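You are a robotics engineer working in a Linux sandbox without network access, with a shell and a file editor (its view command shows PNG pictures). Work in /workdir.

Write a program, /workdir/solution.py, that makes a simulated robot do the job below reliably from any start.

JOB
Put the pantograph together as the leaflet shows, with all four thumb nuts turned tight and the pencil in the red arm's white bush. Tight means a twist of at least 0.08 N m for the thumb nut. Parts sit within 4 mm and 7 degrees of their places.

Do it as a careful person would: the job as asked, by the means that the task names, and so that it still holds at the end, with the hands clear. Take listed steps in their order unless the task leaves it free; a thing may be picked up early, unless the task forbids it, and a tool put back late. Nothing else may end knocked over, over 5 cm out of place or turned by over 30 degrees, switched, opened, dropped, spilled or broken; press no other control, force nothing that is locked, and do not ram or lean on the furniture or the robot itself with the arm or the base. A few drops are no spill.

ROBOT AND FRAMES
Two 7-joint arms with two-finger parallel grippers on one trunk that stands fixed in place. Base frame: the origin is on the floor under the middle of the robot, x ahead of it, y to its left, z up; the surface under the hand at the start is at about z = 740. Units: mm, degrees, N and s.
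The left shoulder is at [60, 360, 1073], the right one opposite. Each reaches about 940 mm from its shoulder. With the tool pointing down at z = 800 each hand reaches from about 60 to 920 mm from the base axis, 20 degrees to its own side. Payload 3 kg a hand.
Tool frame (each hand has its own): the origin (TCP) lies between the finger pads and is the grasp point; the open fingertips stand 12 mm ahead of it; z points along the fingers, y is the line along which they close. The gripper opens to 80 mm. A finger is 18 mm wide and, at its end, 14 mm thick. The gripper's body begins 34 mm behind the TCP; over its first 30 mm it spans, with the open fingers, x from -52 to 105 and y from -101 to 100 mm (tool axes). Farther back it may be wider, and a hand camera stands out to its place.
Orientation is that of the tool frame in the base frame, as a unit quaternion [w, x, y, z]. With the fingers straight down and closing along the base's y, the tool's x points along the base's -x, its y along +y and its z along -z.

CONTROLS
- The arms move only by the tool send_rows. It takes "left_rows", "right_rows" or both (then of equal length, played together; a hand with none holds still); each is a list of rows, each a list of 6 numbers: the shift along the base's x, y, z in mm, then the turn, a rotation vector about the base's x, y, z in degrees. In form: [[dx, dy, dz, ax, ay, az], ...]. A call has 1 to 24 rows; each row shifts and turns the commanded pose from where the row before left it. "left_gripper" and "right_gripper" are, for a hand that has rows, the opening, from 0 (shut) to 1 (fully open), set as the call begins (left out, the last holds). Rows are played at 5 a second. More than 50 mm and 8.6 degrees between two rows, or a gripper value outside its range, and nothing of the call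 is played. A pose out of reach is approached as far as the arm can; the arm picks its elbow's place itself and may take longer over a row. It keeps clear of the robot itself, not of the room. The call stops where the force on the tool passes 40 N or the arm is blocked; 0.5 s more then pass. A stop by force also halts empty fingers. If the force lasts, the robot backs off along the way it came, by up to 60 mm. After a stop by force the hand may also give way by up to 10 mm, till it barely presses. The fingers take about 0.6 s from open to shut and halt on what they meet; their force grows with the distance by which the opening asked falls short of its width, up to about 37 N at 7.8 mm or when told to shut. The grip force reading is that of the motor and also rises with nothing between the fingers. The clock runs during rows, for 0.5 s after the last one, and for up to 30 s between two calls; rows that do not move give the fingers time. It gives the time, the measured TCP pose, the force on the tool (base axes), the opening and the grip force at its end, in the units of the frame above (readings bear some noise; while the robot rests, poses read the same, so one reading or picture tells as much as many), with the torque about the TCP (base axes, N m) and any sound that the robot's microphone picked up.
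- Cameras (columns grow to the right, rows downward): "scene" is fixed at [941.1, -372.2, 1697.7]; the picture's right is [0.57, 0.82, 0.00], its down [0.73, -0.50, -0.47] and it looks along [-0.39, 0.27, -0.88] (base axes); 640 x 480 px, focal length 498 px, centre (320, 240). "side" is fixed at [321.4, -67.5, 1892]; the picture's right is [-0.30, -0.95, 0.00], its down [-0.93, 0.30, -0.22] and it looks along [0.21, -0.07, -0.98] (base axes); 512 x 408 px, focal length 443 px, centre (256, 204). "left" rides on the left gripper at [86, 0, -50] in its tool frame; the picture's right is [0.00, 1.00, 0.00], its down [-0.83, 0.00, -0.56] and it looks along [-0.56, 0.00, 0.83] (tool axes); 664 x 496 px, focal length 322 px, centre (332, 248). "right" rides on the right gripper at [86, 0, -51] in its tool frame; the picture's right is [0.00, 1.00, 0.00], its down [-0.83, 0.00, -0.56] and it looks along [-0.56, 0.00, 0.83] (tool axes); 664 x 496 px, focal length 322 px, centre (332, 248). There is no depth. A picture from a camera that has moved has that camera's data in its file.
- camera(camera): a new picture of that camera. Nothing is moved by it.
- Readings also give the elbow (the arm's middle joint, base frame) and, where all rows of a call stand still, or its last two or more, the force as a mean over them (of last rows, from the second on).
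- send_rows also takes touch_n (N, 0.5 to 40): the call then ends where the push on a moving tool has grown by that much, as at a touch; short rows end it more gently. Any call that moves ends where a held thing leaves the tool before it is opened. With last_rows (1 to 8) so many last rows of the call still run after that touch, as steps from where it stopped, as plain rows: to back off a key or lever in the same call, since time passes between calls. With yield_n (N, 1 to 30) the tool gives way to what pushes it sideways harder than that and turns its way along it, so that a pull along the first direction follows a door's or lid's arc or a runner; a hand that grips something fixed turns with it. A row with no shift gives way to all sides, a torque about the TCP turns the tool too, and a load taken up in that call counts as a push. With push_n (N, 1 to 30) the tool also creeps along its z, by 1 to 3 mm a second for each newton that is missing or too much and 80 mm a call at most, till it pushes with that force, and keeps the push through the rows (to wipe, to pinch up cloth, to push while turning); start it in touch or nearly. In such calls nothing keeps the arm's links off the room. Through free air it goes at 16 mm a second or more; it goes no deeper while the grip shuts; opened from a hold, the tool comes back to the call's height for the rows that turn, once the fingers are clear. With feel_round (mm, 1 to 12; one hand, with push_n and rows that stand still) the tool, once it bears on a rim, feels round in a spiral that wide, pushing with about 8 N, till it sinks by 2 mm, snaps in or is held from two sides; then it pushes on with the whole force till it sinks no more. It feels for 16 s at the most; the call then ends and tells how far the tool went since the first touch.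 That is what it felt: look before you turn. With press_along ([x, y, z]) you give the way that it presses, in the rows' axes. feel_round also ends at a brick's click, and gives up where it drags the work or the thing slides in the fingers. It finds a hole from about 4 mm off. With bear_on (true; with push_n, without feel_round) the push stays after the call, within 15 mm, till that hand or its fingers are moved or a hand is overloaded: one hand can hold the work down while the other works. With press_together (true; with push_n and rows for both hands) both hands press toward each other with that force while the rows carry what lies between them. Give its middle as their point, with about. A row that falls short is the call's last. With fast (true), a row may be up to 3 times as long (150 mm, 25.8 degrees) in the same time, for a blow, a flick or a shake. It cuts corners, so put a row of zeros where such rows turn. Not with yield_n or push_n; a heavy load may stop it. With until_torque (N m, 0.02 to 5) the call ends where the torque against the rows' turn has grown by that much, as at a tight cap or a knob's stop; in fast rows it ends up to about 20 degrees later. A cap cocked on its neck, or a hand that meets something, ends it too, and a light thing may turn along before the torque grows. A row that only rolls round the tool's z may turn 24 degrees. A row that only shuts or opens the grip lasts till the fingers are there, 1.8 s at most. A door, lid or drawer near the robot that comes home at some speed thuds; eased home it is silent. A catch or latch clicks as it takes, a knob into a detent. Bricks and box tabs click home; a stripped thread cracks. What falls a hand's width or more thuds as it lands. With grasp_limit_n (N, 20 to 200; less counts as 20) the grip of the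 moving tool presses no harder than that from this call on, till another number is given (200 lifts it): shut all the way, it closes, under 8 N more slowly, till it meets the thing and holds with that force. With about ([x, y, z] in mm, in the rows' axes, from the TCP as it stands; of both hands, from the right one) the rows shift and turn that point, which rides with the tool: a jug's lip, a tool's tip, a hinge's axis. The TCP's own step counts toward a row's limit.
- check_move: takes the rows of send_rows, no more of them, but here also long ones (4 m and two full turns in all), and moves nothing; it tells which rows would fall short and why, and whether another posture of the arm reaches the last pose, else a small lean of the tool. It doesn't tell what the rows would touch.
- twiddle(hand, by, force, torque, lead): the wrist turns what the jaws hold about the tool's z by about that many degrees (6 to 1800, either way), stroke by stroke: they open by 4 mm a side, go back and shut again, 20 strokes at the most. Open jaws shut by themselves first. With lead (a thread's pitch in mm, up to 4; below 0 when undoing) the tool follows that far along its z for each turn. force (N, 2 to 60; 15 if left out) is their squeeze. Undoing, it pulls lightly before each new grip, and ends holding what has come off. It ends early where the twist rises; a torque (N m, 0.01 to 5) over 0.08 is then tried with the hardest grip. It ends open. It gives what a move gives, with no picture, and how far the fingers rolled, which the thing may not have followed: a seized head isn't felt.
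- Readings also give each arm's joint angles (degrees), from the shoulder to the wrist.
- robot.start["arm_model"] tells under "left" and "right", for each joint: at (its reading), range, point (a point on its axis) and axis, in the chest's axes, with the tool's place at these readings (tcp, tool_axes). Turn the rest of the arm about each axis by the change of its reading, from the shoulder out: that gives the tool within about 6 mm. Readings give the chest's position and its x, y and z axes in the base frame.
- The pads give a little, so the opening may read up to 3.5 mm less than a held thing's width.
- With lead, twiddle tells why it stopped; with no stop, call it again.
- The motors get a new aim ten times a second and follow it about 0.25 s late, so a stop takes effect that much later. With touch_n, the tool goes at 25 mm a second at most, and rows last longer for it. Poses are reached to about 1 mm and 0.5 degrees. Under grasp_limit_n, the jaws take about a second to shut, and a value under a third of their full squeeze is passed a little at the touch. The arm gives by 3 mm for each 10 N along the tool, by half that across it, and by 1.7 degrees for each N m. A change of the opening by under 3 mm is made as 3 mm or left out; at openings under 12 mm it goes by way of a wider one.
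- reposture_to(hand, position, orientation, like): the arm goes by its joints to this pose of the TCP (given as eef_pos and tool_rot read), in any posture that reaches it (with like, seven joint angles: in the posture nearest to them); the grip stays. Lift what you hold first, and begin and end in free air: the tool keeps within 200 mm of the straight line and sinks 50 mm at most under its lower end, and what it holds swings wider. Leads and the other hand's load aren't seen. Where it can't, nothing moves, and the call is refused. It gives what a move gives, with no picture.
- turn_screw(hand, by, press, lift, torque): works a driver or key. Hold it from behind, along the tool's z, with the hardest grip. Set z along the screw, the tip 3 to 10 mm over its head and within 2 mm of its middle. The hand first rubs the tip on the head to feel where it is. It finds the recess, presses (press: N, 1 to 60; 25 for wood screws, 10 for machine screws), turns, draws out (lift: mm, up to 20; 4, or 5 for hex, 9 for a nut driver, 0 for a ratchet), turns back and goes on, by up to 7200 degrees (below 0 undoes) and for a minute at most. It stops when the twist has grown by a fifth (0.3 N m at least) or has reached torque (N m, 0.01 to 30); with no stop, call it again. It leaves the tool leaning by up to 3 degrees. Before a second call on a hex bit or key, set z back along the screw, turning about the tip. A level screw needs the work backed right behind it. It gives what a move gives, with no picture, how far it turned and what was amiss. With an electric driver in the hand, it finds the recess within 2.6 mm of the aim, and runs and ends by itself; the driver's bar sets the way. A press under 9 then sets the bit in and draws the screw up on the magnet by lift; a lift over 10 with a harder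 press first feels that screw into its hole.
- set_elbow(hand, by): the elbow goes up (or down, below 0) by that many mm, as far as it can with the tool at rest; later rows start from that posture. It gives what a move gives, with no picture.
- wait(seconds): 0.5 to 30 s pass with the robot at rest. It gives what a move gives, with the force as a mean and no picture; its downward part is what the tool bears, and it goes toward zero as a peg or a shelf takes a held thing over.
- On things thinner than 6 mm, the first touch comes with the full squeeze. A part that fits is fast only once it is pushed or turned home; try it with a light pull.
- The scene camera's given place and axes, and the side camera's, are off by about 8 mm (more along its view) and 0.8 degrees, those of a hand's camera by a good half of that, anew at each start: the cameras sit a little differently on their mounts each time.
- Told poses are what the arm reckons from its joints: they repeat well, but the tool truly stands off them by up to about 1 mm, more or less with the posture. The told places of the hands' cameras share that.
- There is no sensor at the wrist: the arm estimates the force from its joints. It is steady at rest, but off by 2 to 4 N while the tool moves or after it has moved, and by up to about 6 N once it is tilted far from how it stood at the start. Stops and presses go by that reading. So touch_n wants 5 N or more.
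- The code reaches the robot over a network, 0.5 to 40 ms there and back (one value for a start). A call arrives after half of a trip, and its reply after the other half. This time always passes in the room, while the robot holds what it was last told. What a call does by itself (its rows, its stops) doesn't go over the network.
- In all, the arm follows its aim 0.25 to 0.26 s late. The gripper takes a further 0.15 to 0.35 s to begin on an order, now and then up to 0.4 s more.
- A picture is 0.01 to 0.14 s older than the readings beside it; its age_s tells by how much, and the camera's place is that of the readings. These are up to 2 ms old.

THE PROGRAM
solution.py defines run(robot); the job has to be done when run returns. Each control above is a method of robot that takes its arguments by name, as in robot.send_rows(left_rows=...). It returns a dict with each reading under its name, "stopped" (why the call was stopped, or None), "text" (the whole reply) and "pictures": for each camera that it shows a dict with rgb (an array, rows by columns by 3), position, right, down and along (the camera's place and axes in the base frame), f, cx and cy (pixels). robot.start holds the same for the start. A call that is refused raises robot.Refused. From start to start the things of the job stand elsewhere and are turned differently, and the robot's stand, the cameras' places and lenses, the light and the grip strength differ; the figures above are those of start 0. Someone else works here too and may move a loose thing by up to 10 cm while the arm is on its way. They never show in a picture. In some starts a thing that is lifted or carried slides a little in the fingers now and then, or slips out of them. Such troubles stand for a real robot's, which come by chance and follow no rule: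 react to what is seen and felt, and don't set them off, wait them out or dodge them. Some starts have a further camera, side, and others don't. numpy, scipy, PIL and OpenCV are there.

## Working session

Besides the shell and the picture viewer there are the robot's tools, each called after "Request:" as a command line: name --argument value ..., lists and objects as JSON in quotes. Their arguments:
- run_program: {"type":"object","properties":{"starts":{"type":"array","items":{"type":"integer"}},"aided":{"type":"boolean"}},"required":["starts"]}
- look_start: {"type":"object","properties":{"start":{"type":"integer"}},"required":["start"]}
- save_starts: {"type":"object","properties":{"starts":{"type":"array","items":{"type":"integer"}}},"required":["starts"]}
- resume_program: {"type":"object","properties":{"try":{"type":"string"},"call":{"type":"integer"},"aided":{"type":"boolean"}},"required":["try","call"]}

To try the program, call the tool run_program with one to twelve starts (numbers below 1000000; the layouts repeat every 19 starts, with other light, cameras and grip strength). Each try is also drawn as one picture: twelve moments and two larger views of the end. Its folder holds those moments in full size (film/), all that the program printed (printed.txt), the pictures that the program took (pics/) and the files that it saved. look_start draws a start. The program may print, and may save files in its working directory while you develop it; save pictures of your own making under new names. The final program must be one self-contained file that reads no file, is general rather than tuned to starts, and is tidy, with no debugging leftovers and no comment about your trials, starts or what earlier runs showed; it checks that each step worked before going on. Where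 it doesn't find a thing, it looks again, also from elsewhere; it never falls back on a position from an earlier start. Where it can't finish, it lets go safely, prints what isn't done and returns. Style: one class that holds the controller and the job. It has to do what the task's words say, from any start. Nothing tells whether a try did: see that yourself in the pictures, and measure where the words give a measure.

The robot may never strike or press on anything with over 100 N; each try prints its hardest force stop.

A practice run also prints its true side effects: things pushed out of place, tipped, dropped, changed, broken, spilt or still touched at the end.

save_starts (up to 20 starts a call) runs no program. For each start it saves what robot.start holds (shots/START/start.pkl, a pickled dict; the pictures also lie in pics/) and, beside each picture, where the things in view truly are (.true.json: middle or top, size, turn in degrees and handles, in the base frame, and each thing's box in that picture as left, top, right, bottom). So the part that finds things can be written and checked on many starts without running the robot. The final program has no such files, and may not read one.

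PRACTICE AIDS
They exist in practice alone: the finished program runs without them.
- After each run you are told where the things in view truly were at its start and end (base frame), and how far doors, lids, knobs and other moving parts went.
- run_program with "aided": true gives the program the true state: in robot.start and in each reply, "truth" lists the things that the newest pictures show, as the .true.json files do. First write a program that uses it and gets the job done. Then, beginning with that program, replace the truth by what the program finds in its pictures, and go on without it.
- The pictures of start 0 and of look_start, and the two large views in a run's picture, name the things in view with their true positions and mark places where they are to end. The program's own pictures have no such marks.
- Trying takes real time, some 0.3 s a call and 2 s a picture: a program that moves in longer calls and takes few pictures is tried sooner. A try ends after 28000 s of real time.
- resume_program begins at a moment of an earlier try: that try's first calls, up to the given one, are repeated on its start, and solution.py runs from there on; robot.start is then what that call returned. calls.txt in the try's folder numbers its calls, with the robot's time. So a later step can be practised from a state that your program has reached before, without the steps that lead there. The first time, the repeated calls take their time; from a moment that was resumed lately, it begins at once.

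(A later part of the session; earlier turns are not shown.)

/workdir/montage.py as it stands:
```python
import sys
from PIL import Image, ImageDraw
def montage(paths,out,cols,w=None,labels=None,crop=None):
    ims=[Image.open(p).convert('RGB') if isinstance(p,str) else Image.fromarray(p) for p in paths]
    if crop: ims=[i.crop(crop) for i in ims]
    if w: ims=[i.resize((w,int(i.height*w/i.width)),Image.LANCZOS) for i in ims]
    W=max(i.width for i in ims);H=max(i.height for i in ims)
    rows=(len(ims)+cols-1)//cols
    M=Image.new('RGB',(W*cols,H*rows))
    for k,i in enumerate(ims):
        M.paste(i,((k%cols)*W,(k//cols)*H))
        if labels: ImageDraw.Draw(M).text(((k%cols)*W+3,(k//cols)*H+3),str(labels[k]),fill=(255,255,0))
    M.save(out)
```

View /workdir/view/m.png

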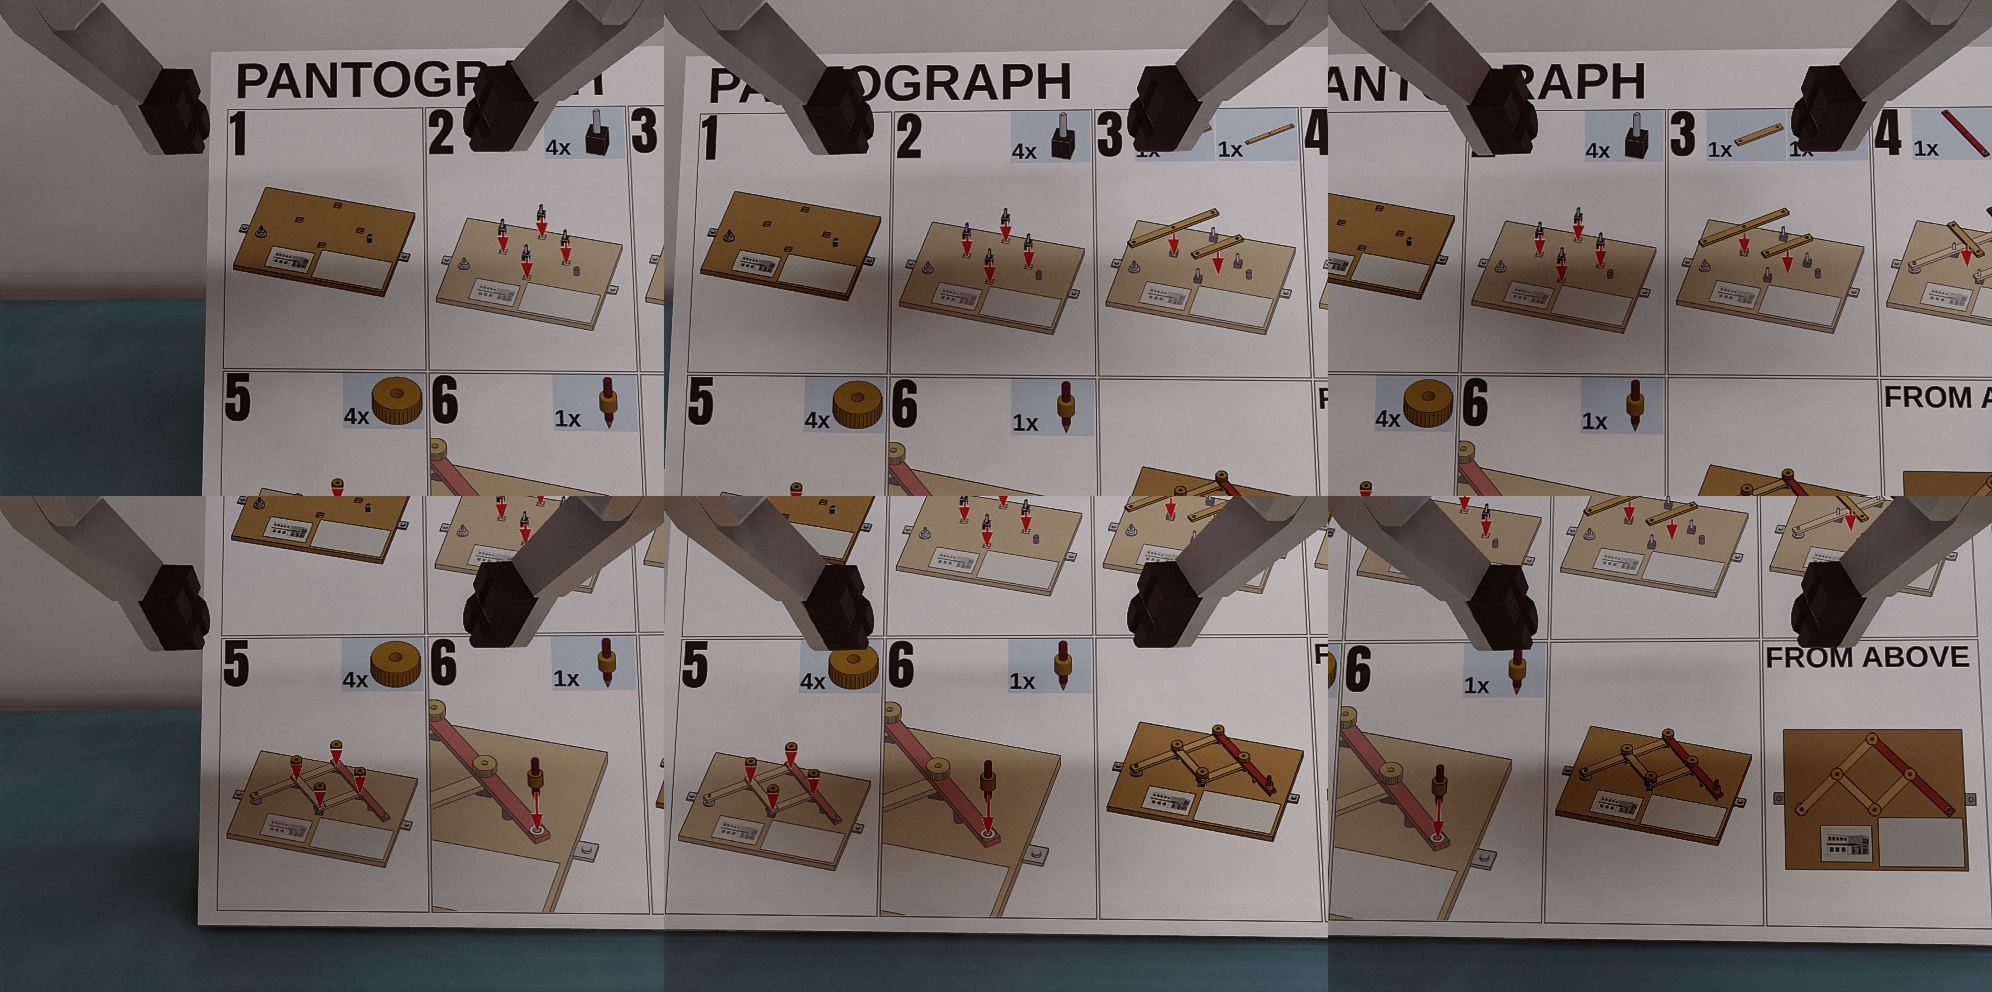

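```bash
cd /workdir; python3 -c "
from montage import *
import glob,numpy as np
f=['021_left','023_left','025_left','028_left','030_left','035_right','039_right','044_right','048_right']
ims=[np.array(Image.open('runs/003_start0/pics/'+x+'.png').convert('RGB')) for x in f]
montage(ims,'view/m2.png',3)
"
```

```text
(no output)
```

View /workdir/view/m2.png

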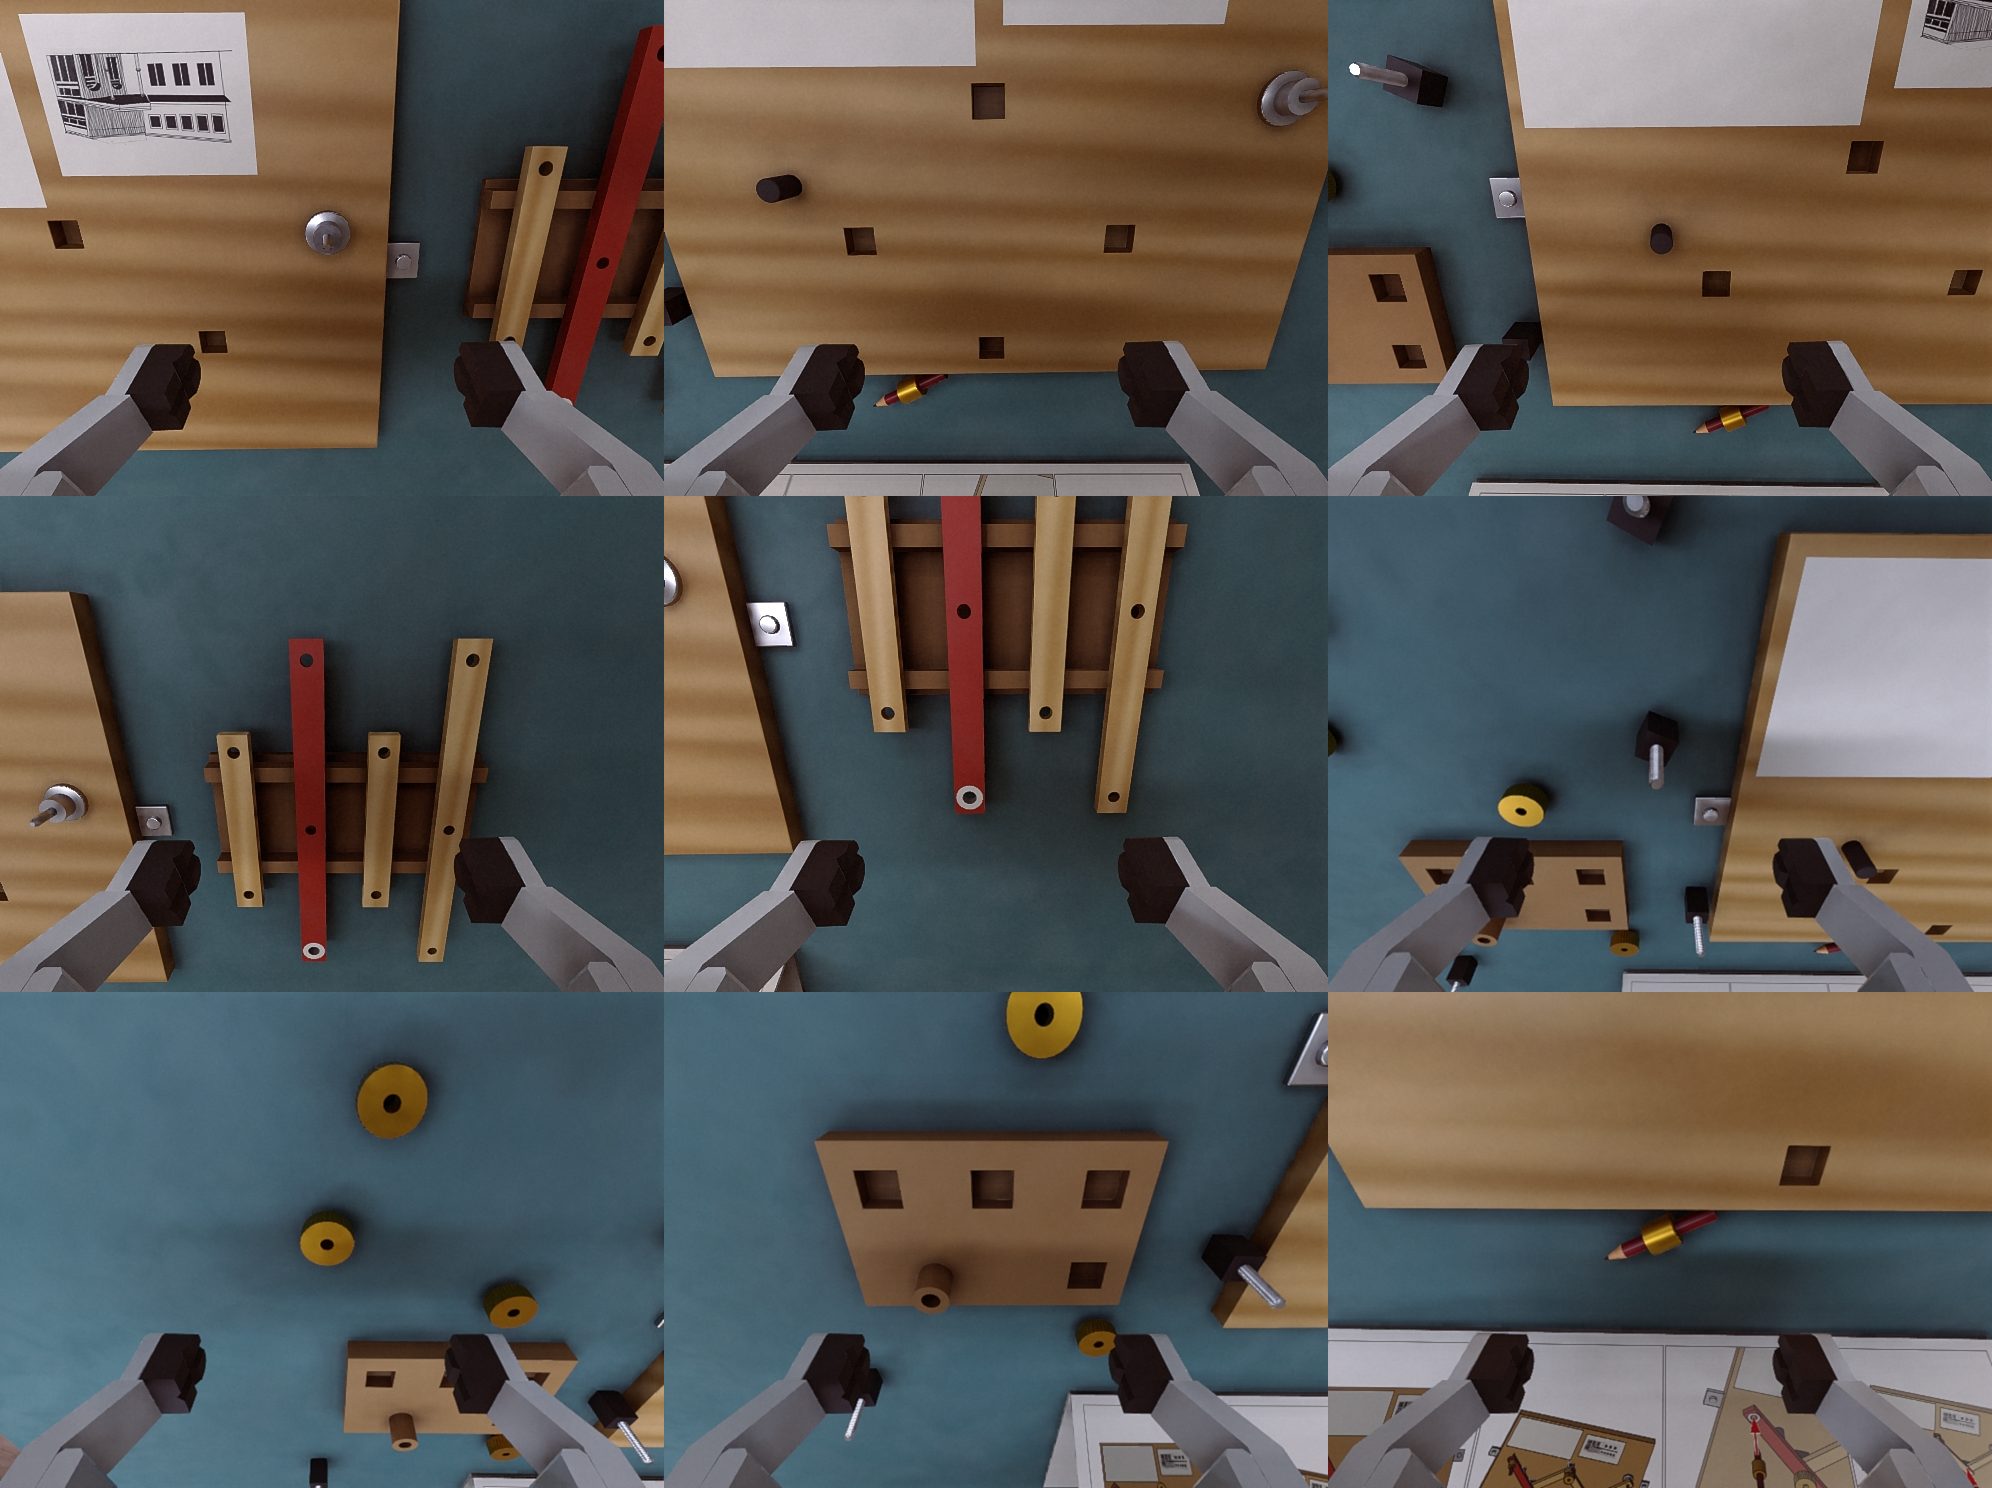

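```bash
cd /workdir; python3 -c "
import pickle,numpy as np,json,glob
from scipy.spatial.transform import Rotation as Rot
np.set_printoptions(precision=3,suppress=True,linewidth=200)
for i in range(19):
    s=pickle.load(open(f'shots/{i}/start.pkl','rb'))
    o=[]
    for h in ('left','right'):
        q=s[h+'_tool_rot'];R=Rot.from_quat([*q[1:],q[0]]).as_matrix();p=s['pictures'][h]
        o.append(f\"{np.round(s[h+'_eef_pos']).astype(int)} c{np.round(R.T@(p['position']-s[h+'_eef_pos'])).astype(int)} a{np.round(R.T@p['along'],2)} f{p['f']:.0f} {p['rgb'].shape[:2]}\")
    print(i,s['chest position'],s['arm_model']['left']['point'][0],*o,'side' in s['pictures'],s['pictures']['scene']['f'])
"
```

```text
0 [-0.0, -0.1, 1073.0] [60.0, 360.0, 0.0] [ 559   -2 1061] c[ 85   0 -50] a[-0.56 -0.    0.83] f322 (496, 664) [ 499 -416 1094] c[ 87   0 -51] a[-0.56 -0.    0.83] f322 (496, 664) True 498.1
1 [-0.0, -0.1, 1073.0] [60.0, 360.0, 0.0] [ 538  207 1082] c[ 86  -1 -50] a[-0.56 -0.    0.83] f322 (496, 664) [ 583 -242 1011] c[ 86   0 -50] a[-0.56 -0.    0.83] f322 (496, 664) True 507.3
2 [-0.1, -0.0, 1072.9] [60.0, 360.0, 0.0] [ 475  204 1002] c[ 85  -1 -50] a[-0.56 -0.    0.83] f322 (496, 664) [ 579 -308 1050] c[ 86   1 -51] a[-0.56 -0.    0.83] f322 (496, 664) True 502.7
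3 [-0.2, -0.2, 1073.0] [60.0, 360.0, 0.0] [ 554   99 1032] c[ 86  -1 -50] a[-0.56  0.    0.83] f322 (496, 664) [ 573 -378 1009] c[ 85   0 -51] a[-0.56 -0.    0.83] f322 (496, 664) True 550.2
4 [-0.2, 0.1, 1073.1] [60.0, 360.0, 0.0] [ 581    6 1008] c[ 86   1 -50] a[-0.56 -0.    0.83] f322 (496, 664) [ 438 -490 1066] c[ 87   0 -51] a[-0.56 -0.    0.83] f322 (496, 664) True 505.6
5 [-0.1, -0.1, 1073.0] [60.0, 360.0, 0.0] [ 616   36 1089] c[ 86  -1 -50] a[-0.56  0.    0.83] f322 (496, 664) [ 484 -461 1004] c[ 86   1 -51] a[-0.56 -0.    0.83] f322 (496, 664) True 581.0
6 [-0.0, -0.0, 1073.0] [60.0, 360.0, 0.0] [ 594  120 1085] c[ 85   0 -50] a[-0.56  0.    0.83] f322 (496, 664) [ 501 -364 1024] c[ 86   1 -50] a[-0.56  0.    0.83] f322 (496, 664) True 484.5
7 [0.0, 0.0, 1073.0] [60.0, 360.0, 0.0] [ 500  189 1075] c[ 87   1 -50] a[-0.56  0.    0.83] f322 (496, 664) [ 566 -234 1093] c[ 87  -1 -51] a[-0.56  0.    0.83] f322 (496, 664) True 619.9
8 [0.2, -0.1, 1072.8] [60.0, 360.0, 0.0] [ 641  152 1042] c[ 87   0 -50] a[-0.56 -0.    0.83] f322 (496, 664) [ 590 -361 1022] c[ 86  -1 -51] a[-0.56 -0.    0.83] f322 (496, 664) True 488.5
9 [0.1, 0.0, 1073.0] [60.0, 360.0, 0.0] [ 480   73 1004] c[ 86   0 -50] a[-0.56 -0.    0.83] f322 (496, 664) [ 379 -408 1017] c[ 86   0 -50] a[-0.56 -0.    0.83] f322 (496, 664) True 659.4
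10 [0.1, 0.2, 1073.0] [60.0, 360.0, 0.0] [ 604  252 1043] c[ 85   0 -51] a[-0.56 -0.    0.83] f322 (496, 664) [ 615 -269 1098] c[ 87   1 -50] a[-0.56  0.    0.83] f322 (496, 664) True 523.4
11 [0.1, 0.0, 1073.0] [60.0, 360.0, 0.0] [ 505  166 1012] c[ 86  -1 -50] a[-0.56 -0.    0.83] f322 (496, 664) [ 583 -343  993] c[ 86   1 -51] a[-0.56 -0.    0.83] f322 (496, 664) True 238.8
12 [0.2, -0.0, 1072.8] [60.0, 360.0, 0.0] [ 505  142 1008] c[ 86   1 -50] a[-0.56  0.    0.83] f322 (496, 664) [ 537 -216 1080] c[ 87   0 -50] a[-0.56  0.    0.83] f322 (496, 664) True 659.4
13 [0.1, 0.1, 1073.0] [60.0, 360.0, 0.0] [ 581   28 1024] c[ 86   1 -50] a[-0.56  0.    0.83] f322 (496, 664) [ 511 -449 1002] c[ 87  -1 -50] a[-0.56  0.    0.83] f322 (496, 664) True 483.7
14 [-0.1, -0.0, 1073.2] [60.0, 360.0, 0.0] [ 518  142 1055] c[ 86   0 -50] a[-0.56 -0.    0.83] f322 (496, 664) [ 527 -424 1048] c[ 86   1 -50] a[-0.56 -0.    0.83] f322 (496, 664) True 468.1
15 [-0.0, -0.1, 1073.1] [60.0, 360.0, 0.0] [589  40 996] c[ 86   1 -50] a[-0.56 -0.    0.83] f322 (496, 664) [ 443 -430 1014] c[ 87   0 -50] a[-0.56 -0.    0.83] f322 (496, 664) True 659.4
16 [0.1, -0.0, 1073.1] [60.0, 360.0, 0.0] [ 636  262 1063] c[ 87  -1 -50] a[-0.56  0.    0.83] f322 (496, 664) [ 517 -200 1075] c[ 86   0 -50] a[-0.56 -0.    0.83] f322 (496, 664) True 489.9
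17 [0.0, -0.0, 1072.9] [60.0, 360.0, 0.0] [ 442  267 1066] c[ 87  -1 -50] a[-0.56 -0.    0.83] f322 (496, 664) [ 573 -101 1072] c[ 86   0 -51] a[-0.56 -0.    0.83] f322 (496, 664) True 559.1
18 [0.0, -0.0, 1072.9] [60.0, 360.0, 0.0] [507 115 998] c[ 85   0 -51] a[-0.56  0.    0.83] f322 (496, 664) [ 489 -245 1023] c[ 87   0 -50] a[-0.56  0.    0.83] f322 (496, 664) True 506.3
```

```bash
cd /workdir; cat > exp_base.py <<'E'
import numpy as np, pickle
from scipy.spatial.transform import Rotation as Rot
np.set_printoptions(precision=2,suppress=True,linewidth=200)
CAM_P=np.array([86,0,-50.5]); 
CAM_R=np.array([[0,1,0],[-0.827,0,-0.562],[-0.562,0,0.827]]).T
DOWN=np.diag([-1.,1,-1])
def q2R(q): return Rot.from_quat([q[1],q[2],q[3],q[0]]).as_matrix()
def Rz(a): return Rot.from_euler('z',a,degrees=True).as_matrix()
def Ry(a): return Rot.from_euler('y',a,degrees=True).as_matrix()
def Rx(a): return Rot.from_euler('x',a,degrees=True).as_matrix()
class J:
    def __init__(s,robot):
        s.r=robot; s.last=robot.start; s.log=[]
        if 'left_eef_pos' not in s.last: s.wait()
    def pose(s,h): return np.array(s.last[h+'_eef_pos'],float),q2R(s.last[h+'_tool_rot'])
    def wait(s,t=.5): s.last=s.r.wait(seconds=t)
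    def go(s,h,p,R,step=45,grip=None,**k):
        p0,R0=s.pose(h); d=np.array(p)-p0; rv=np.degrees(Rot.from_matrix(R@R0.T).as_rotvec())
        n=int(max(1,np.ceil(np.linalg.norm(d)/step),np.ceil(np.linalg.norm(rv)/8)))
        rows=[list(d/n)+list(rv/n)]*n
        if grip is not None: k[h+'_gripper']=grip/80
        while rows:
            s.last=s.r.send_rows(**{h+'_rows':rows[:24]},**k); rows=rows[24:]
        if np.linalg.norm(np.array(s.last[h+"_eef_pos"])-p)>3 or s.last['stopped']: print(h,np.round(p),s.last[h+"_eef_pos"],s.last["stopped"])
    def grip(s,h,w,n=1,**k):
        s.last=s.r.send_rows(**{h+'_rows':[[0]*6]*n,h+'_gripper':w/80},**k)
    def snap(s,h,tag=''):
        c=s.r.camera(camera=h)
        s.log.append(dict(hand=h,tag=tag,pic=c['pictures'][h],read={k:v for k,v in s.last.items() if k not in('pictures',)}))
    def look(s,h,target,dist,R,tag=''):
        al=R@CAM_R[:,2]; c=np.array(target)-al*dist
        s.go(h,c-R@CAM_P,R); s.wait(); s.snap(h,tag)
    def save(s): pickle.dump(s.log,open('log.pkl','wb'))
    def show(s,h,t=''):
        l=s.last; p,R=s.pose(h)
        print(t,p,np.degrees(Rot.from_matrix(R@DOWN.T).as_rotvec()),'F',l[h+'_ft_force'],'T',l[h+'_ft_torque'],'o',l[h+'_opening'],l[h+'_grip_force'],l['stopped'])
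E
cat exp_base.py > solution.py; cat >> solution.py <<'E'
def run(robot):
    j=J(robot)
    j.go('left',[450,400,1000],DOWN); j.show('left')
    for i in range(3): j.wait(); j.show('left')
    h='right'
    j.go(h,[600,-150,1020],DOWN)
    j.look(h,[773+134*.68,-220,740+265*.68],150,Ry(-29)@DOWN,'leaf')
    j.go(h,[560,-100,1000],DOWN)
    for h in ('right','left'):
        for yaw,tilt,d in [(0,0,260),(0,0,190),(50,0,220),(-50,0,220),(0,25,220),(-40,25,230),(40,25,230),(0,-15,230)]+([(90,0,200)] if h=='right' else [(-90,0,200)]):
            j.look(h,(560,-20,755),d,Rz(yaw)@Ry(tilt)@DOWN,'board')
        j.go(h,[520,-20,950],DOWN)
        for w in (50,30,16,0,80):
            j.grip(h,w); j.wait(); j.snap(h,'fing')
        if h=='right':
            for tg,nm in [((475,-250,760),'stud'),((480,-430,747),'nut'),((613,-345,755),'holder')]:
                j.go(h,[tg[0],tg[1],900],DOWN)
                for yaw,tilt in [(0,0),(-60,-15),(50,-15)]:
                    j.look(h,tg,135,Rz(yaw)@Ry(tilt)@DOWN,nm)
                j.go(h,[tg[0],tg[1],900],DOWN)
            j.go(h,[640,-79,900],DOWN)
            j.look(h,(698,-79,748),130,Ry(10)@DOWN,'pencil'); j.look(h,(698,-79,748),130,Rz(40)@Ry(10)@DOWN,'pencil')
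            j.go(h,[640,-79,900],DOWN)
            j.go(h,[450,-400,1000],DOWN)
        else:
            for tg,nm in [((535,130,770),'pivot'),((572,-125,770),'post')]:
                for yaw,tilt in [(0,0),(-70,-20),(-30,-20)]:
                    j.look(h,tg,140,Rz(yaw)@Ry(tilt)@DOWN,nm)
            j.go(h,[520,300,950],DOWN)
            for yaw,tilt,d in [(0,20,220),(60,0,200),(-60,0,200)]:
                j.look(h,(530,309,760),d,Rz(yaw)@Ry(tilt)@DOWN,'arms')
    j.save()
E
```

```text
(no output)
```

Request:
run_program --starts '[0]'

```text
start 0: the program ran to its end; ended at 179 s after 165 calls; force stops 0; side effects: none; picture: runs/004_start0/film.png
truly, at the start (base frame, mm): joint stud middle [747.0, -437.0, 763.0], turned -176.0 degrees; joint stud middle [628.0, -220.0, 763.0], turned -92.0 degrees; joint stud middle [475.0, -250.0, 763.0], turned -24.0 degrees; joint stud middle [383.0, -255.0, 763.0], turned -25.0 degrees; long plain arm middle [531.0, 375.0, 758.0], turned -1.0 degrees; short arm middle [531.0, 331.0, 758.0], turned -1.0 degrees; short arm middle [530.0, 243.0, 758.0], turned -1.0 degrees; long red arm middle [530.0, 287.0, 758.0], turned -1.0 degrees; weighted pencil middle [698.0, -79.0, 748.0], turned -153.0 degrees; thumb nut middle [417.0, -407.0, 747.0], turned 141.0 degrees; thumb nut middle [480.0, -430.0, 747.0], turned 163.0 degrees; thumb nut middle [524.0, -328.0, 747.0], turned -147.0 degrees; thumb nut middle [695.0, -278.0, 747.0], turned -57.0 degrees; stud holder middle [613.0, -345.0, 756.0], turned -90.0 degrees; leaflet middle [869.0, -76.0, 873.0], turned -91.0 degrees; arm rest middle [530.0, 309.0, 747.0], turned -91.0 degrees
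truly, at the end (base frame, mm): joint stud middle [747.0, -437.0, 763.0], turned -176.0 degrees; joint stud middle [628.0, -220.0, 763.0], turned -92.0 degrees; joint stud middle [475.0, -250.0, 763.0], turned -24.0 degrees; joint stud middle [383.0, -255.0, 763.0], turned -25.0 degrees; long plain arm middle [531.0, 375.0, 758.0], turned -1.0 degrees; short arm middle [531.0, 331.0, 758.0], turned -1.0 degrees; short arm middle [530.0, 243.0, 758.0], turned -1.0 degrees; long red arm middle [530.0, 287.0, 758.0], turned -1.0 degrees; weighted pencil middle [698.0, -79.0, 748.0], turned -153.0 degrees; thumb nut middle [417.0, -407.0, 747.0], turned 141.0 degrees; thumb nut middle [480.0, -430.0, 747.0], turned 163.0 degrees; thumb nut middle [524.0, -328.0, 747.0], turned -147.0 degrees; thumb nut middle [695.0, -278.0, 747.0], turned -57.0 degrees; arm rest middle [530.0, 309.0, 747.0], turned -91.0 degrees; stud holder middle [613.0, -345.0, 756.0], turned -90.0 degrees
 [ 450.   399.4 1000.5] [-0.23  0.   -0.11] F [-0.9, -0.7, 0.0] T [0.08, -0.25, 0.0] o 79.9 0.0 None
 [ 450.   399.3 1000.5] [0. 0. 0.] F [-1.0, -0.9, 0.2] T [0.11, -0.26, -0.06] o 79.9 0.1 None
 [ 450.   399.3 1000.5] [0. 0. 0.] F [-1.2, -0.9, 0.2] T [0.12, -0.28, -0.06] o 79.9 0.0 None
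 [ 450.   399.3 1000.5] [0. 0. 0.] F [-1.1, -0.9, 0.2] T [0.12, -0.27, -0.06] o 79.9 0.0 None
```

```bash
cd /workdir; python3 -c "
from montage import *
import pickle,numpy as np
L=pickle.load(open('runs/004_start0/log.pkl','rb'))
print([(i,l['hand'][0],l['tag']) for i,l in enumerate(L)])
montage([L[0]['pic']['rgb'][::-1,::-1].copy()]+[L[i]['pic']['rgb'] for i in (1,3,5,9,11,12,13,27)],'view/m.png',3,560)
"
```

```text
[(0, 'r', 'leaf'), (1, 'r', 'board'), (2, 'r', 'board'), (3, 'r', 'board'), (4, 'r', 'board'), (5, 'r', 'board'), (6, 'r', 'board'), (7, 'r', 'board'), (8, 'r', 'board'), (9, 'r', 'board'), (10, 'r', 'fing'), (11, 'r', 'fing'), (12, 'r', 'fing'), (13, 'r', 'fing'), (14, 'r', 'fing'), (15, 'r', 'stud'), (16, 'r', 'stud'), (17, 'r', 'stud'), (18, 'r', 'nut'), (19, 'r', 'nut'), (20, 'r', 'nut'), (21, 'r', 'holder'), (22, 'r', 'holder'), (23, 'r', 'holder'), (24, 'r', 'pencil'), (25, 'r', 'pencil'), (26, 'l', 'board'), (27, 'l', 'board'), (28, 'l', 'board'), (29, 'l', 'board'), (30, 'l', 'board'), (31, 'l', 'board'), (32, 'l', 'board'), (33, 'l', 'board'), (34, 'l', 'board'), (35, 'l', 'fing'), (36, 'l', 'fing'), (37, 'l', 'fing'), (38, 'l', 'fing'), (39, 'l', 'fing'), (40, 'l', 'pivot'), (41, 'l', 'pivot'), (42, 'l', 'pivot'), (43, 'l', 'post'), (44, 'l', 'post'), (45, 'l', 'post'), (46, 'l', 'arms'), (47, 'l', 'arms'), (48, 'l', 'arms')]
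```

View /workdir/view/m.png

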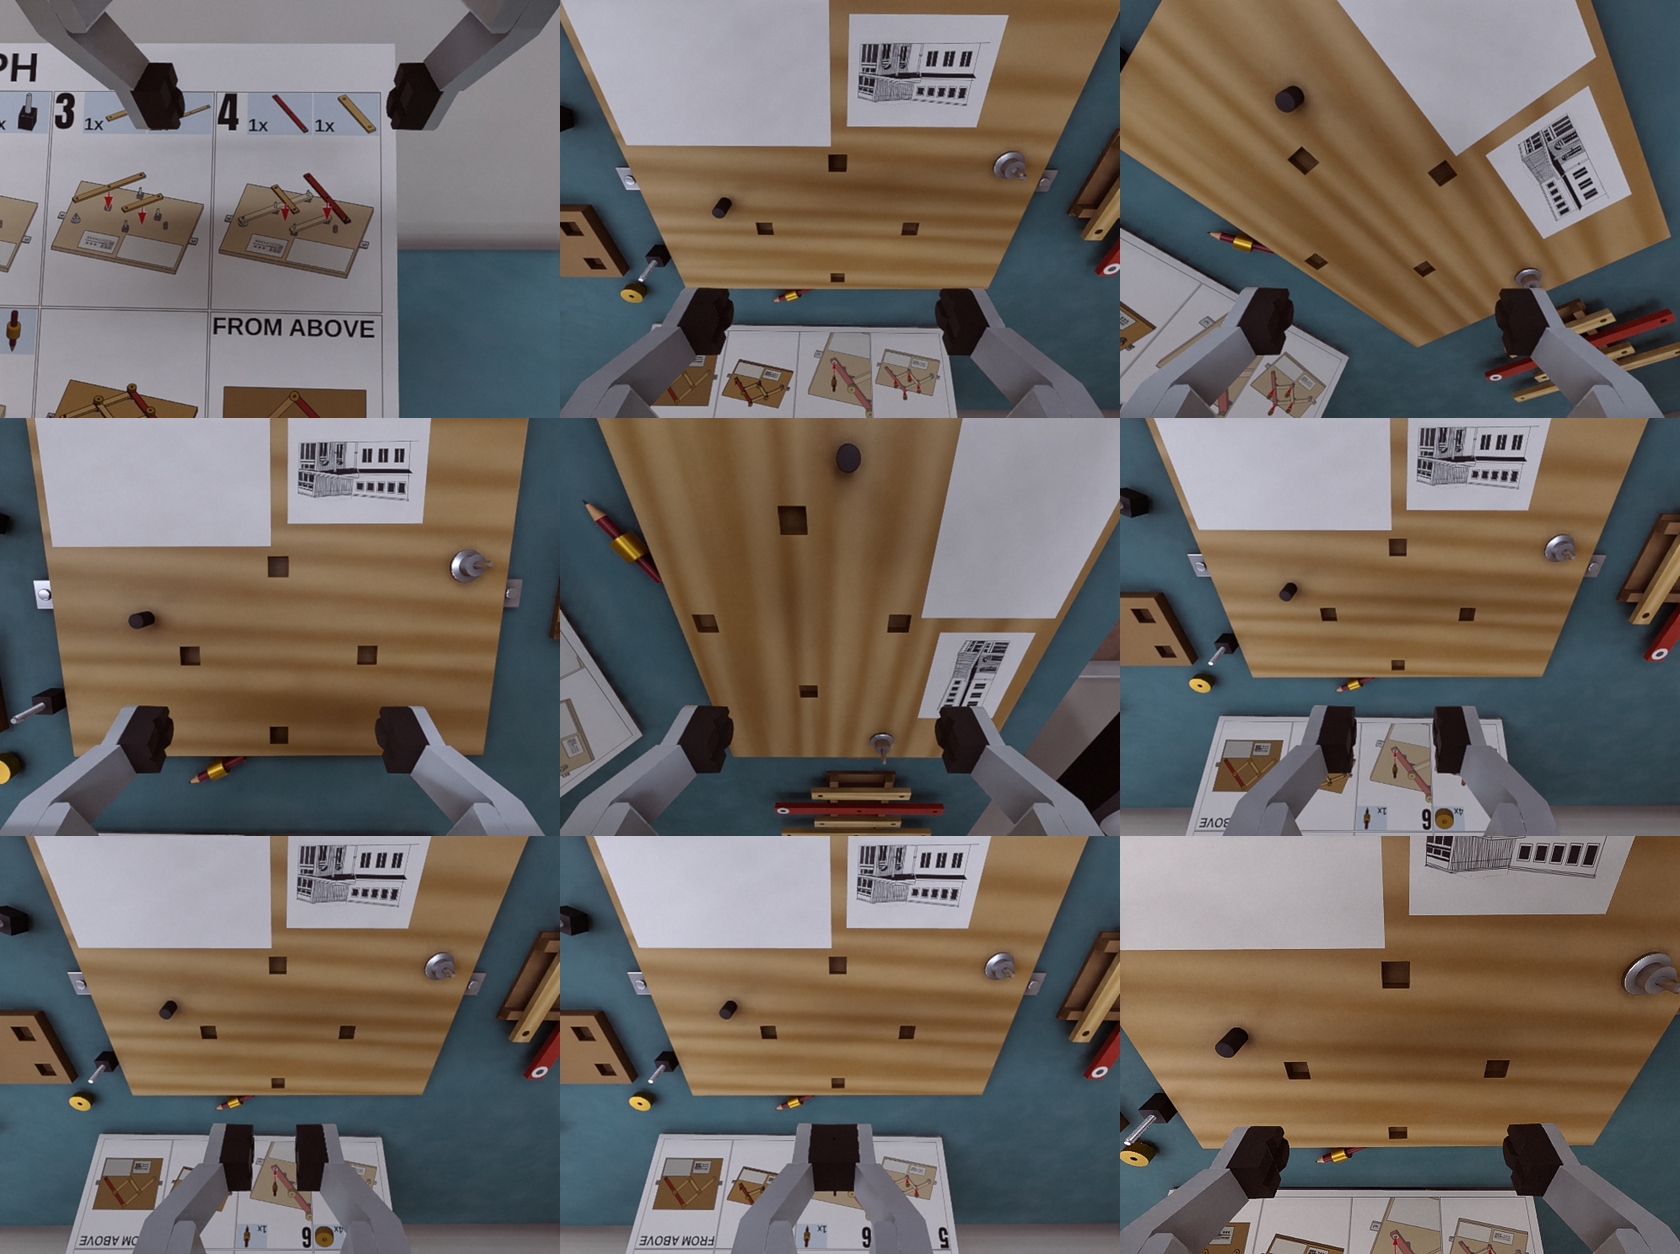

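```bash
cd /workdir; cat > vis.py <<'E'
import numpy as np, cv2, pickle
from scipy.spatial.transform import Rotation as Rot
from scipy.optimize import least_squares
from scipy.ndimage import map_coordinates
from PIL import Image
np.set_printoptions(precision=2,suppress=True,linewidth=200)
def q2R(q): return Rot.from_quat([q[1],q[2],q[3],q[0]]).as_matrix()
def Rz(a): return Rot.from_euler('z',a,degrees=True).as_matrix()
class Cam:
    def __init__(s,pic,corr=np.zeros(8)):
        R=np.array([pic['right'],pic['down'],pic['along']],float).T
        R=Rot.from_matrix(R).as_matrix()
        s.p=np.array(pic['position'],float)+R@corr[:3]; s.R=R@Rot.from_rotvec(np.radians(corr[3:6])).as_matrix()
        s.f=pic['f']*(1+(corr[6]/100 if len(corr)>6 else 0)); s.k=corr[7]/100 if len(corr)>7 else 0
        s.c=np.array([pic['cx'],pic['cy']])-0.5; s.rgb=pic['rgb']
    def px(s,P):
        q=(np.asarray(P,float)-s.p)@s.R; n=q[...,:2]/q[...,2:]
        return s.f*n*(1+s.k*(n**2).sum(-1,keepdims=True))+s.c
    def ray(s,uv):
        n=(np.asarray(uv,float)-s.c)/s.f
        return np.concatenate([n,np.ones(n.shape[:-1]+(1,))],-1)@s.R.T
    def at(s,uv,z):
        d=s.ray(uv); return s.p+d*((z-s.p[2])/d[...,2:])
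    def warp(s,o,eu,ev,nu,nv):
        g=np.array(o,float)+np.arange(nu)[None,:,None]*np.array(eu,float)+np.arange(nv)[:,None,None]*np.array(ev,float)
        m=s.px(g).astype(np.float32); return cv2.remap(s.rgb,m[...,0],m[...,1],cv2.INTER_CUBIC)
def edges(cam,P,T,rng=4):
    u=cam.px(P); t=cam.px(P+0.1*T)-u; t/=np.linalg.norm(t,axis=1,keepdims=True); n=np.c_[t[:,1],-t[:,0]]
    s=np.arange(-rng-1,rng+1.01,.5); g=u[:,None,None]+s[None,:,None,None]*n[:,None,None]+np.array([-1,0,1])[None,None,:,None]*t[:,None,None]
    im=cam.rgb.astype(np.float32)
    pr=np.stack([map_coordinates(im[...,c],[g[...,1],g[...,0]],order=1) for c in range(3)],-1).mean(2)
    d=np.linalg.norm(pr[:,3:]-pr[:,:-3],axis=-1); sm=(s[3:]+s[:-3])/2
    k=d[:,1:-1].argmax(1)+1; i=np.arange(len(k)); a,b,c=d[i,k-1],d[i,k],d[i,k+1]
    off=sm[k]+.5*np.clip(.5*(a-c)/np.minimum(a-2*b+c,-1e-6),-1,1)
    H,W=im.shape[:2]
    ok=(b>15)&(u[:,0]>8)&(u[:,0]<W-8)&(u[:,1]>8)&(u[:,1]<H-8)&(b>=a)&(b>=c)
    return u+off[:,None]*n,n,ok
def grid(im,step,o,res,lab=True):
    im=im.copy()
    for i in range(0,im.shape[1],step):
        cv2.line(im,(i,0),(i,6),(0,255,0),1); cv2.putText(im,'%g'%(o[0]+i*res[0]),(i+1,16),0,.33,(0,255,0),1)
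    for i in range(0,im.shape[0],step):
        cv2.line(im,(0,i),(6,i),(0,255,0),1); cv2.putText(im,'%g'%(o[1]+i*res[1]),(8,i+4),0,.33,(0,255,0),1)
    return im
E
python3 -c "
from vis import *
L=pickle.load(open('runs/004_start0/log.pkl','rb'))
c=Cam(L[1]['pic'])
im=c.warp([380,-240,752],[0,.5,0],[.5,0,0],880,660)
Image.fromarray(grid(im,40,(-240,380),(.5,.5))).save('view/m.png')
"
```

```text
(no output)
```

View /workdir/view/m.png

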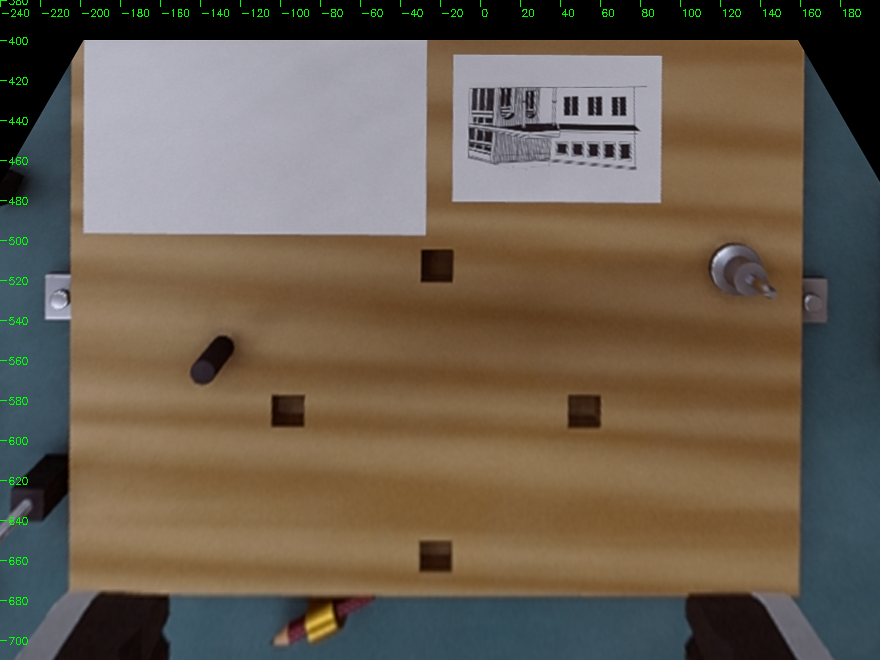

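```bash
cd /workdir; cat > ba.py <<'E'
from vis import *
import sys
L=pickle.load(open(sys.argv[1],'rb'))
V=[l for l in L if l['tag']=='board']
G=dict(a=73.,b=74.5,w=8.3,vl=183.,vr=-183.,uf=165.,pu=-15.5,pv0=-177.,pv1=-5.,su0=-105.,su1=-32.,sv0=8.,sv1=112.,pz=0.2)
names=list(G)
def model(g):
    S=[]
    for cu,cv in [(0,0),(g['a'],g['b']),(g['a'],-g['b']),(2*g['a'],0)]:
        w=g['w']
        for s in(-1,1):
            S.append(((cu+s*w,cv-5,0),(cu+s*w,cv+5,0),4)); S.append(((cu-5,cv+s*w,0),(cu+5,cv+s*w,0),4))
    S+=[((g['uf'],-30,0),(g['uf'],170,0),15),((g['uf'],-170,0),(g['uf'],-100,0),6)]
    z=g['pz']
    S+=[((g['pu'],-172,z),(g['pu'],-10,z),20),((-100,g['pv0'],z),(-20,g['pv0'],z),10),((-100,g['pv1'],z),(-20,g['pv1'],z),10)]
    S+=[((g['su0'],12,z),(g['su0'],108,z),10),((g['su1'],12,z),(g['su1'],108,z),10),((-100,g['sv0'],z),(-36,g['sv0'],z),8),((-100,g['sv1'],z),(-36,g['sv1'],z),8)]
    S+=[((-100,g['vl'],0),(-30,g['vl'],0),6),((60,g['vl'],0),(150,g['vl'],0),6),((-100,g['vr'],0),(-30,g['vr'],0),6),((40,g['vr'],0),(80,g['vr'],0),4)]
    P=np.vstack([np.linspace(a,b,n) for a,b,n in S]); T=np.vstack([np.tile((np.array(b)-a)/np.linalg.norm(np.array(b)-a),(n,1)) for a,b,n in S])
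    return P,T
def unpack(x):
    return dict(zip(names,x[20:])),x[:4],{'right':x[4:12],'left':x[12:20]}
x=np.r_[513,-22,752,0,np.zeros(16),list(G.values())]
def fingers(u): return (u[:,1]>330)&(np.abs(u[:,0]-332)>100)
def run(x,free,rngs,pri=1e-3):
  for rng in rngs:
    g,b,c=unpack(x); P,T=model(g); Pw=P@Rz(b[3]).T+b[:3]; Tw=T@Rz(b[3]).T
    M=[]
    for l in V:
        cam=Cam(l['pic'],c[l['hand']]); m,n,ok=edges(cam,Pw,Tw,rng); M.append((m,n,ok&~fingers(m)))
    def res(y,split=False):
        xx=x.copy(); xx[free]=y
        g,b,c=unpack(xx); P,T=model(g); Pw=P@Rz(b[3]).T+b[:3]
        r=[((Cam(l['pic'],c[l['hand']]).px(Pw[ok])-m[ok])*n[ok]).sum(1) for l,(m,n,ok) in zip(V,M)]
        return r if split else np.concatenate(r)
    s=least_squares(res,x[free],loss='cauchy',f_scale=rng/6,max_nfev=30); x=x.copy(); x[free]=s.x
  print('med',[round(float(np.median(np.abs(r))),2) for r in res(s.x,True)])
  g,b,c=unpack(x); print(b,c,{k:round(float(v),2) for k,v in g.items()})
  return x
x=run(x,[0,1,2,3,4,5,6,7,8,9,12,13,14,15,16,17],[14,10,8])
x=run(x,[i for i in range(len(x)) if i not in(10,11,18,19)],[6,4,3,2])
pickle.dump(x,open('ba.pkl','wb'))
x=run(x,list(range(len(x))),[2,2])
E
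python3 ba.py runs/004_start0/log.pkl
```

```text
med [0.27, 0.37, 0.33, 0.45, 0.45, 0.58, 0.3, 0.26, 0.67, 0.32, 0.35, 0.61, 0.33, 0.34, 0.51, 0.42, 0.26, 0.52]
[513.72 -19.79 754.36   0.02] {'right': array([ 1.75,  1.45, -1.72, -0.21,  0.14, -0.22,  0.  ,  0.  ]), 'left': array([ 2.31,  3.45,  2.89,  0.24, -0.01,  0.55,  0.  ,  0.  ])} {'a': 73.0, 'b': 74.5, 'w': 8.3, 'vl': 183.0, 'vr': -183.0, 'uf': 165.0, 'pu': -15.5, 'pv0': -177.0, 'pv1': -5.0, 'su0': -105.0, 'su1': -32.0, 'sv0': 8.0, 'sv1': 112.0, 'pz': 0.2}
med [0.18, 0.39, 0.5, 0.39, 0.43, 1.08, 0.26, 0.17, 0.98, 0.11, 0.14, 0.26, 0.09, 0.12, 0.16, 0.1, 0.13, 0.16]
[513.85 -19.73 753.92  -0.1 ] {'right': array([ 0.44,  1.28, -3.31, -0.2 ,  0.35, -0.16,  0.  ,  0.  ]), 'left': array([1.57, 3.45, 1.48, 0.24, 0.13, 0.58, 0.  , 0.  ])} {'a': 73.33, 'b': 74.84, 'w': 8.34, 'vl': 184.63, 'vr': -184.49, 'uf': 166.7, 'pu': -15.94, 'pv0': -177.76, 'pv1': -5.91, 'su0': -106.82, 'su1': -32.88, 'sv0': 7.42, 'sv1': 112.38, 'pz': 0.42}
med [0.17, 0.35, 0.51, 0.42, 0.4, 1.08, 0.23, 0.18, 0.96, 0.11, 0.14, 0.28, 0.09, 0.11, 0.17, 0.08, 0.12, 0.15]
[513.86 -19.72 753.94  -0.11] {'right': array([ 0.51,  1.51, -1.96, -0.14,  0.34, -0.15, -0.57, -0.14]), 'left': array([ 1.63,  3.44,  1.64,  0.23,  0.12,  0.58, -0.05, -0.12])} {'a': 73.32, 'b': 74.83, 'w': 8.34, 'vl': 184.72, 'vr': -184.67, 'uf': 166.71, 'pu': -15.95, 'pv0': -177.91, 'pv1': -5.9, 'su0': -106.87, 'su1': -32.87, 'sv0': 7.42, 'sv1': 112.38, 'pz': 0.43}
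```

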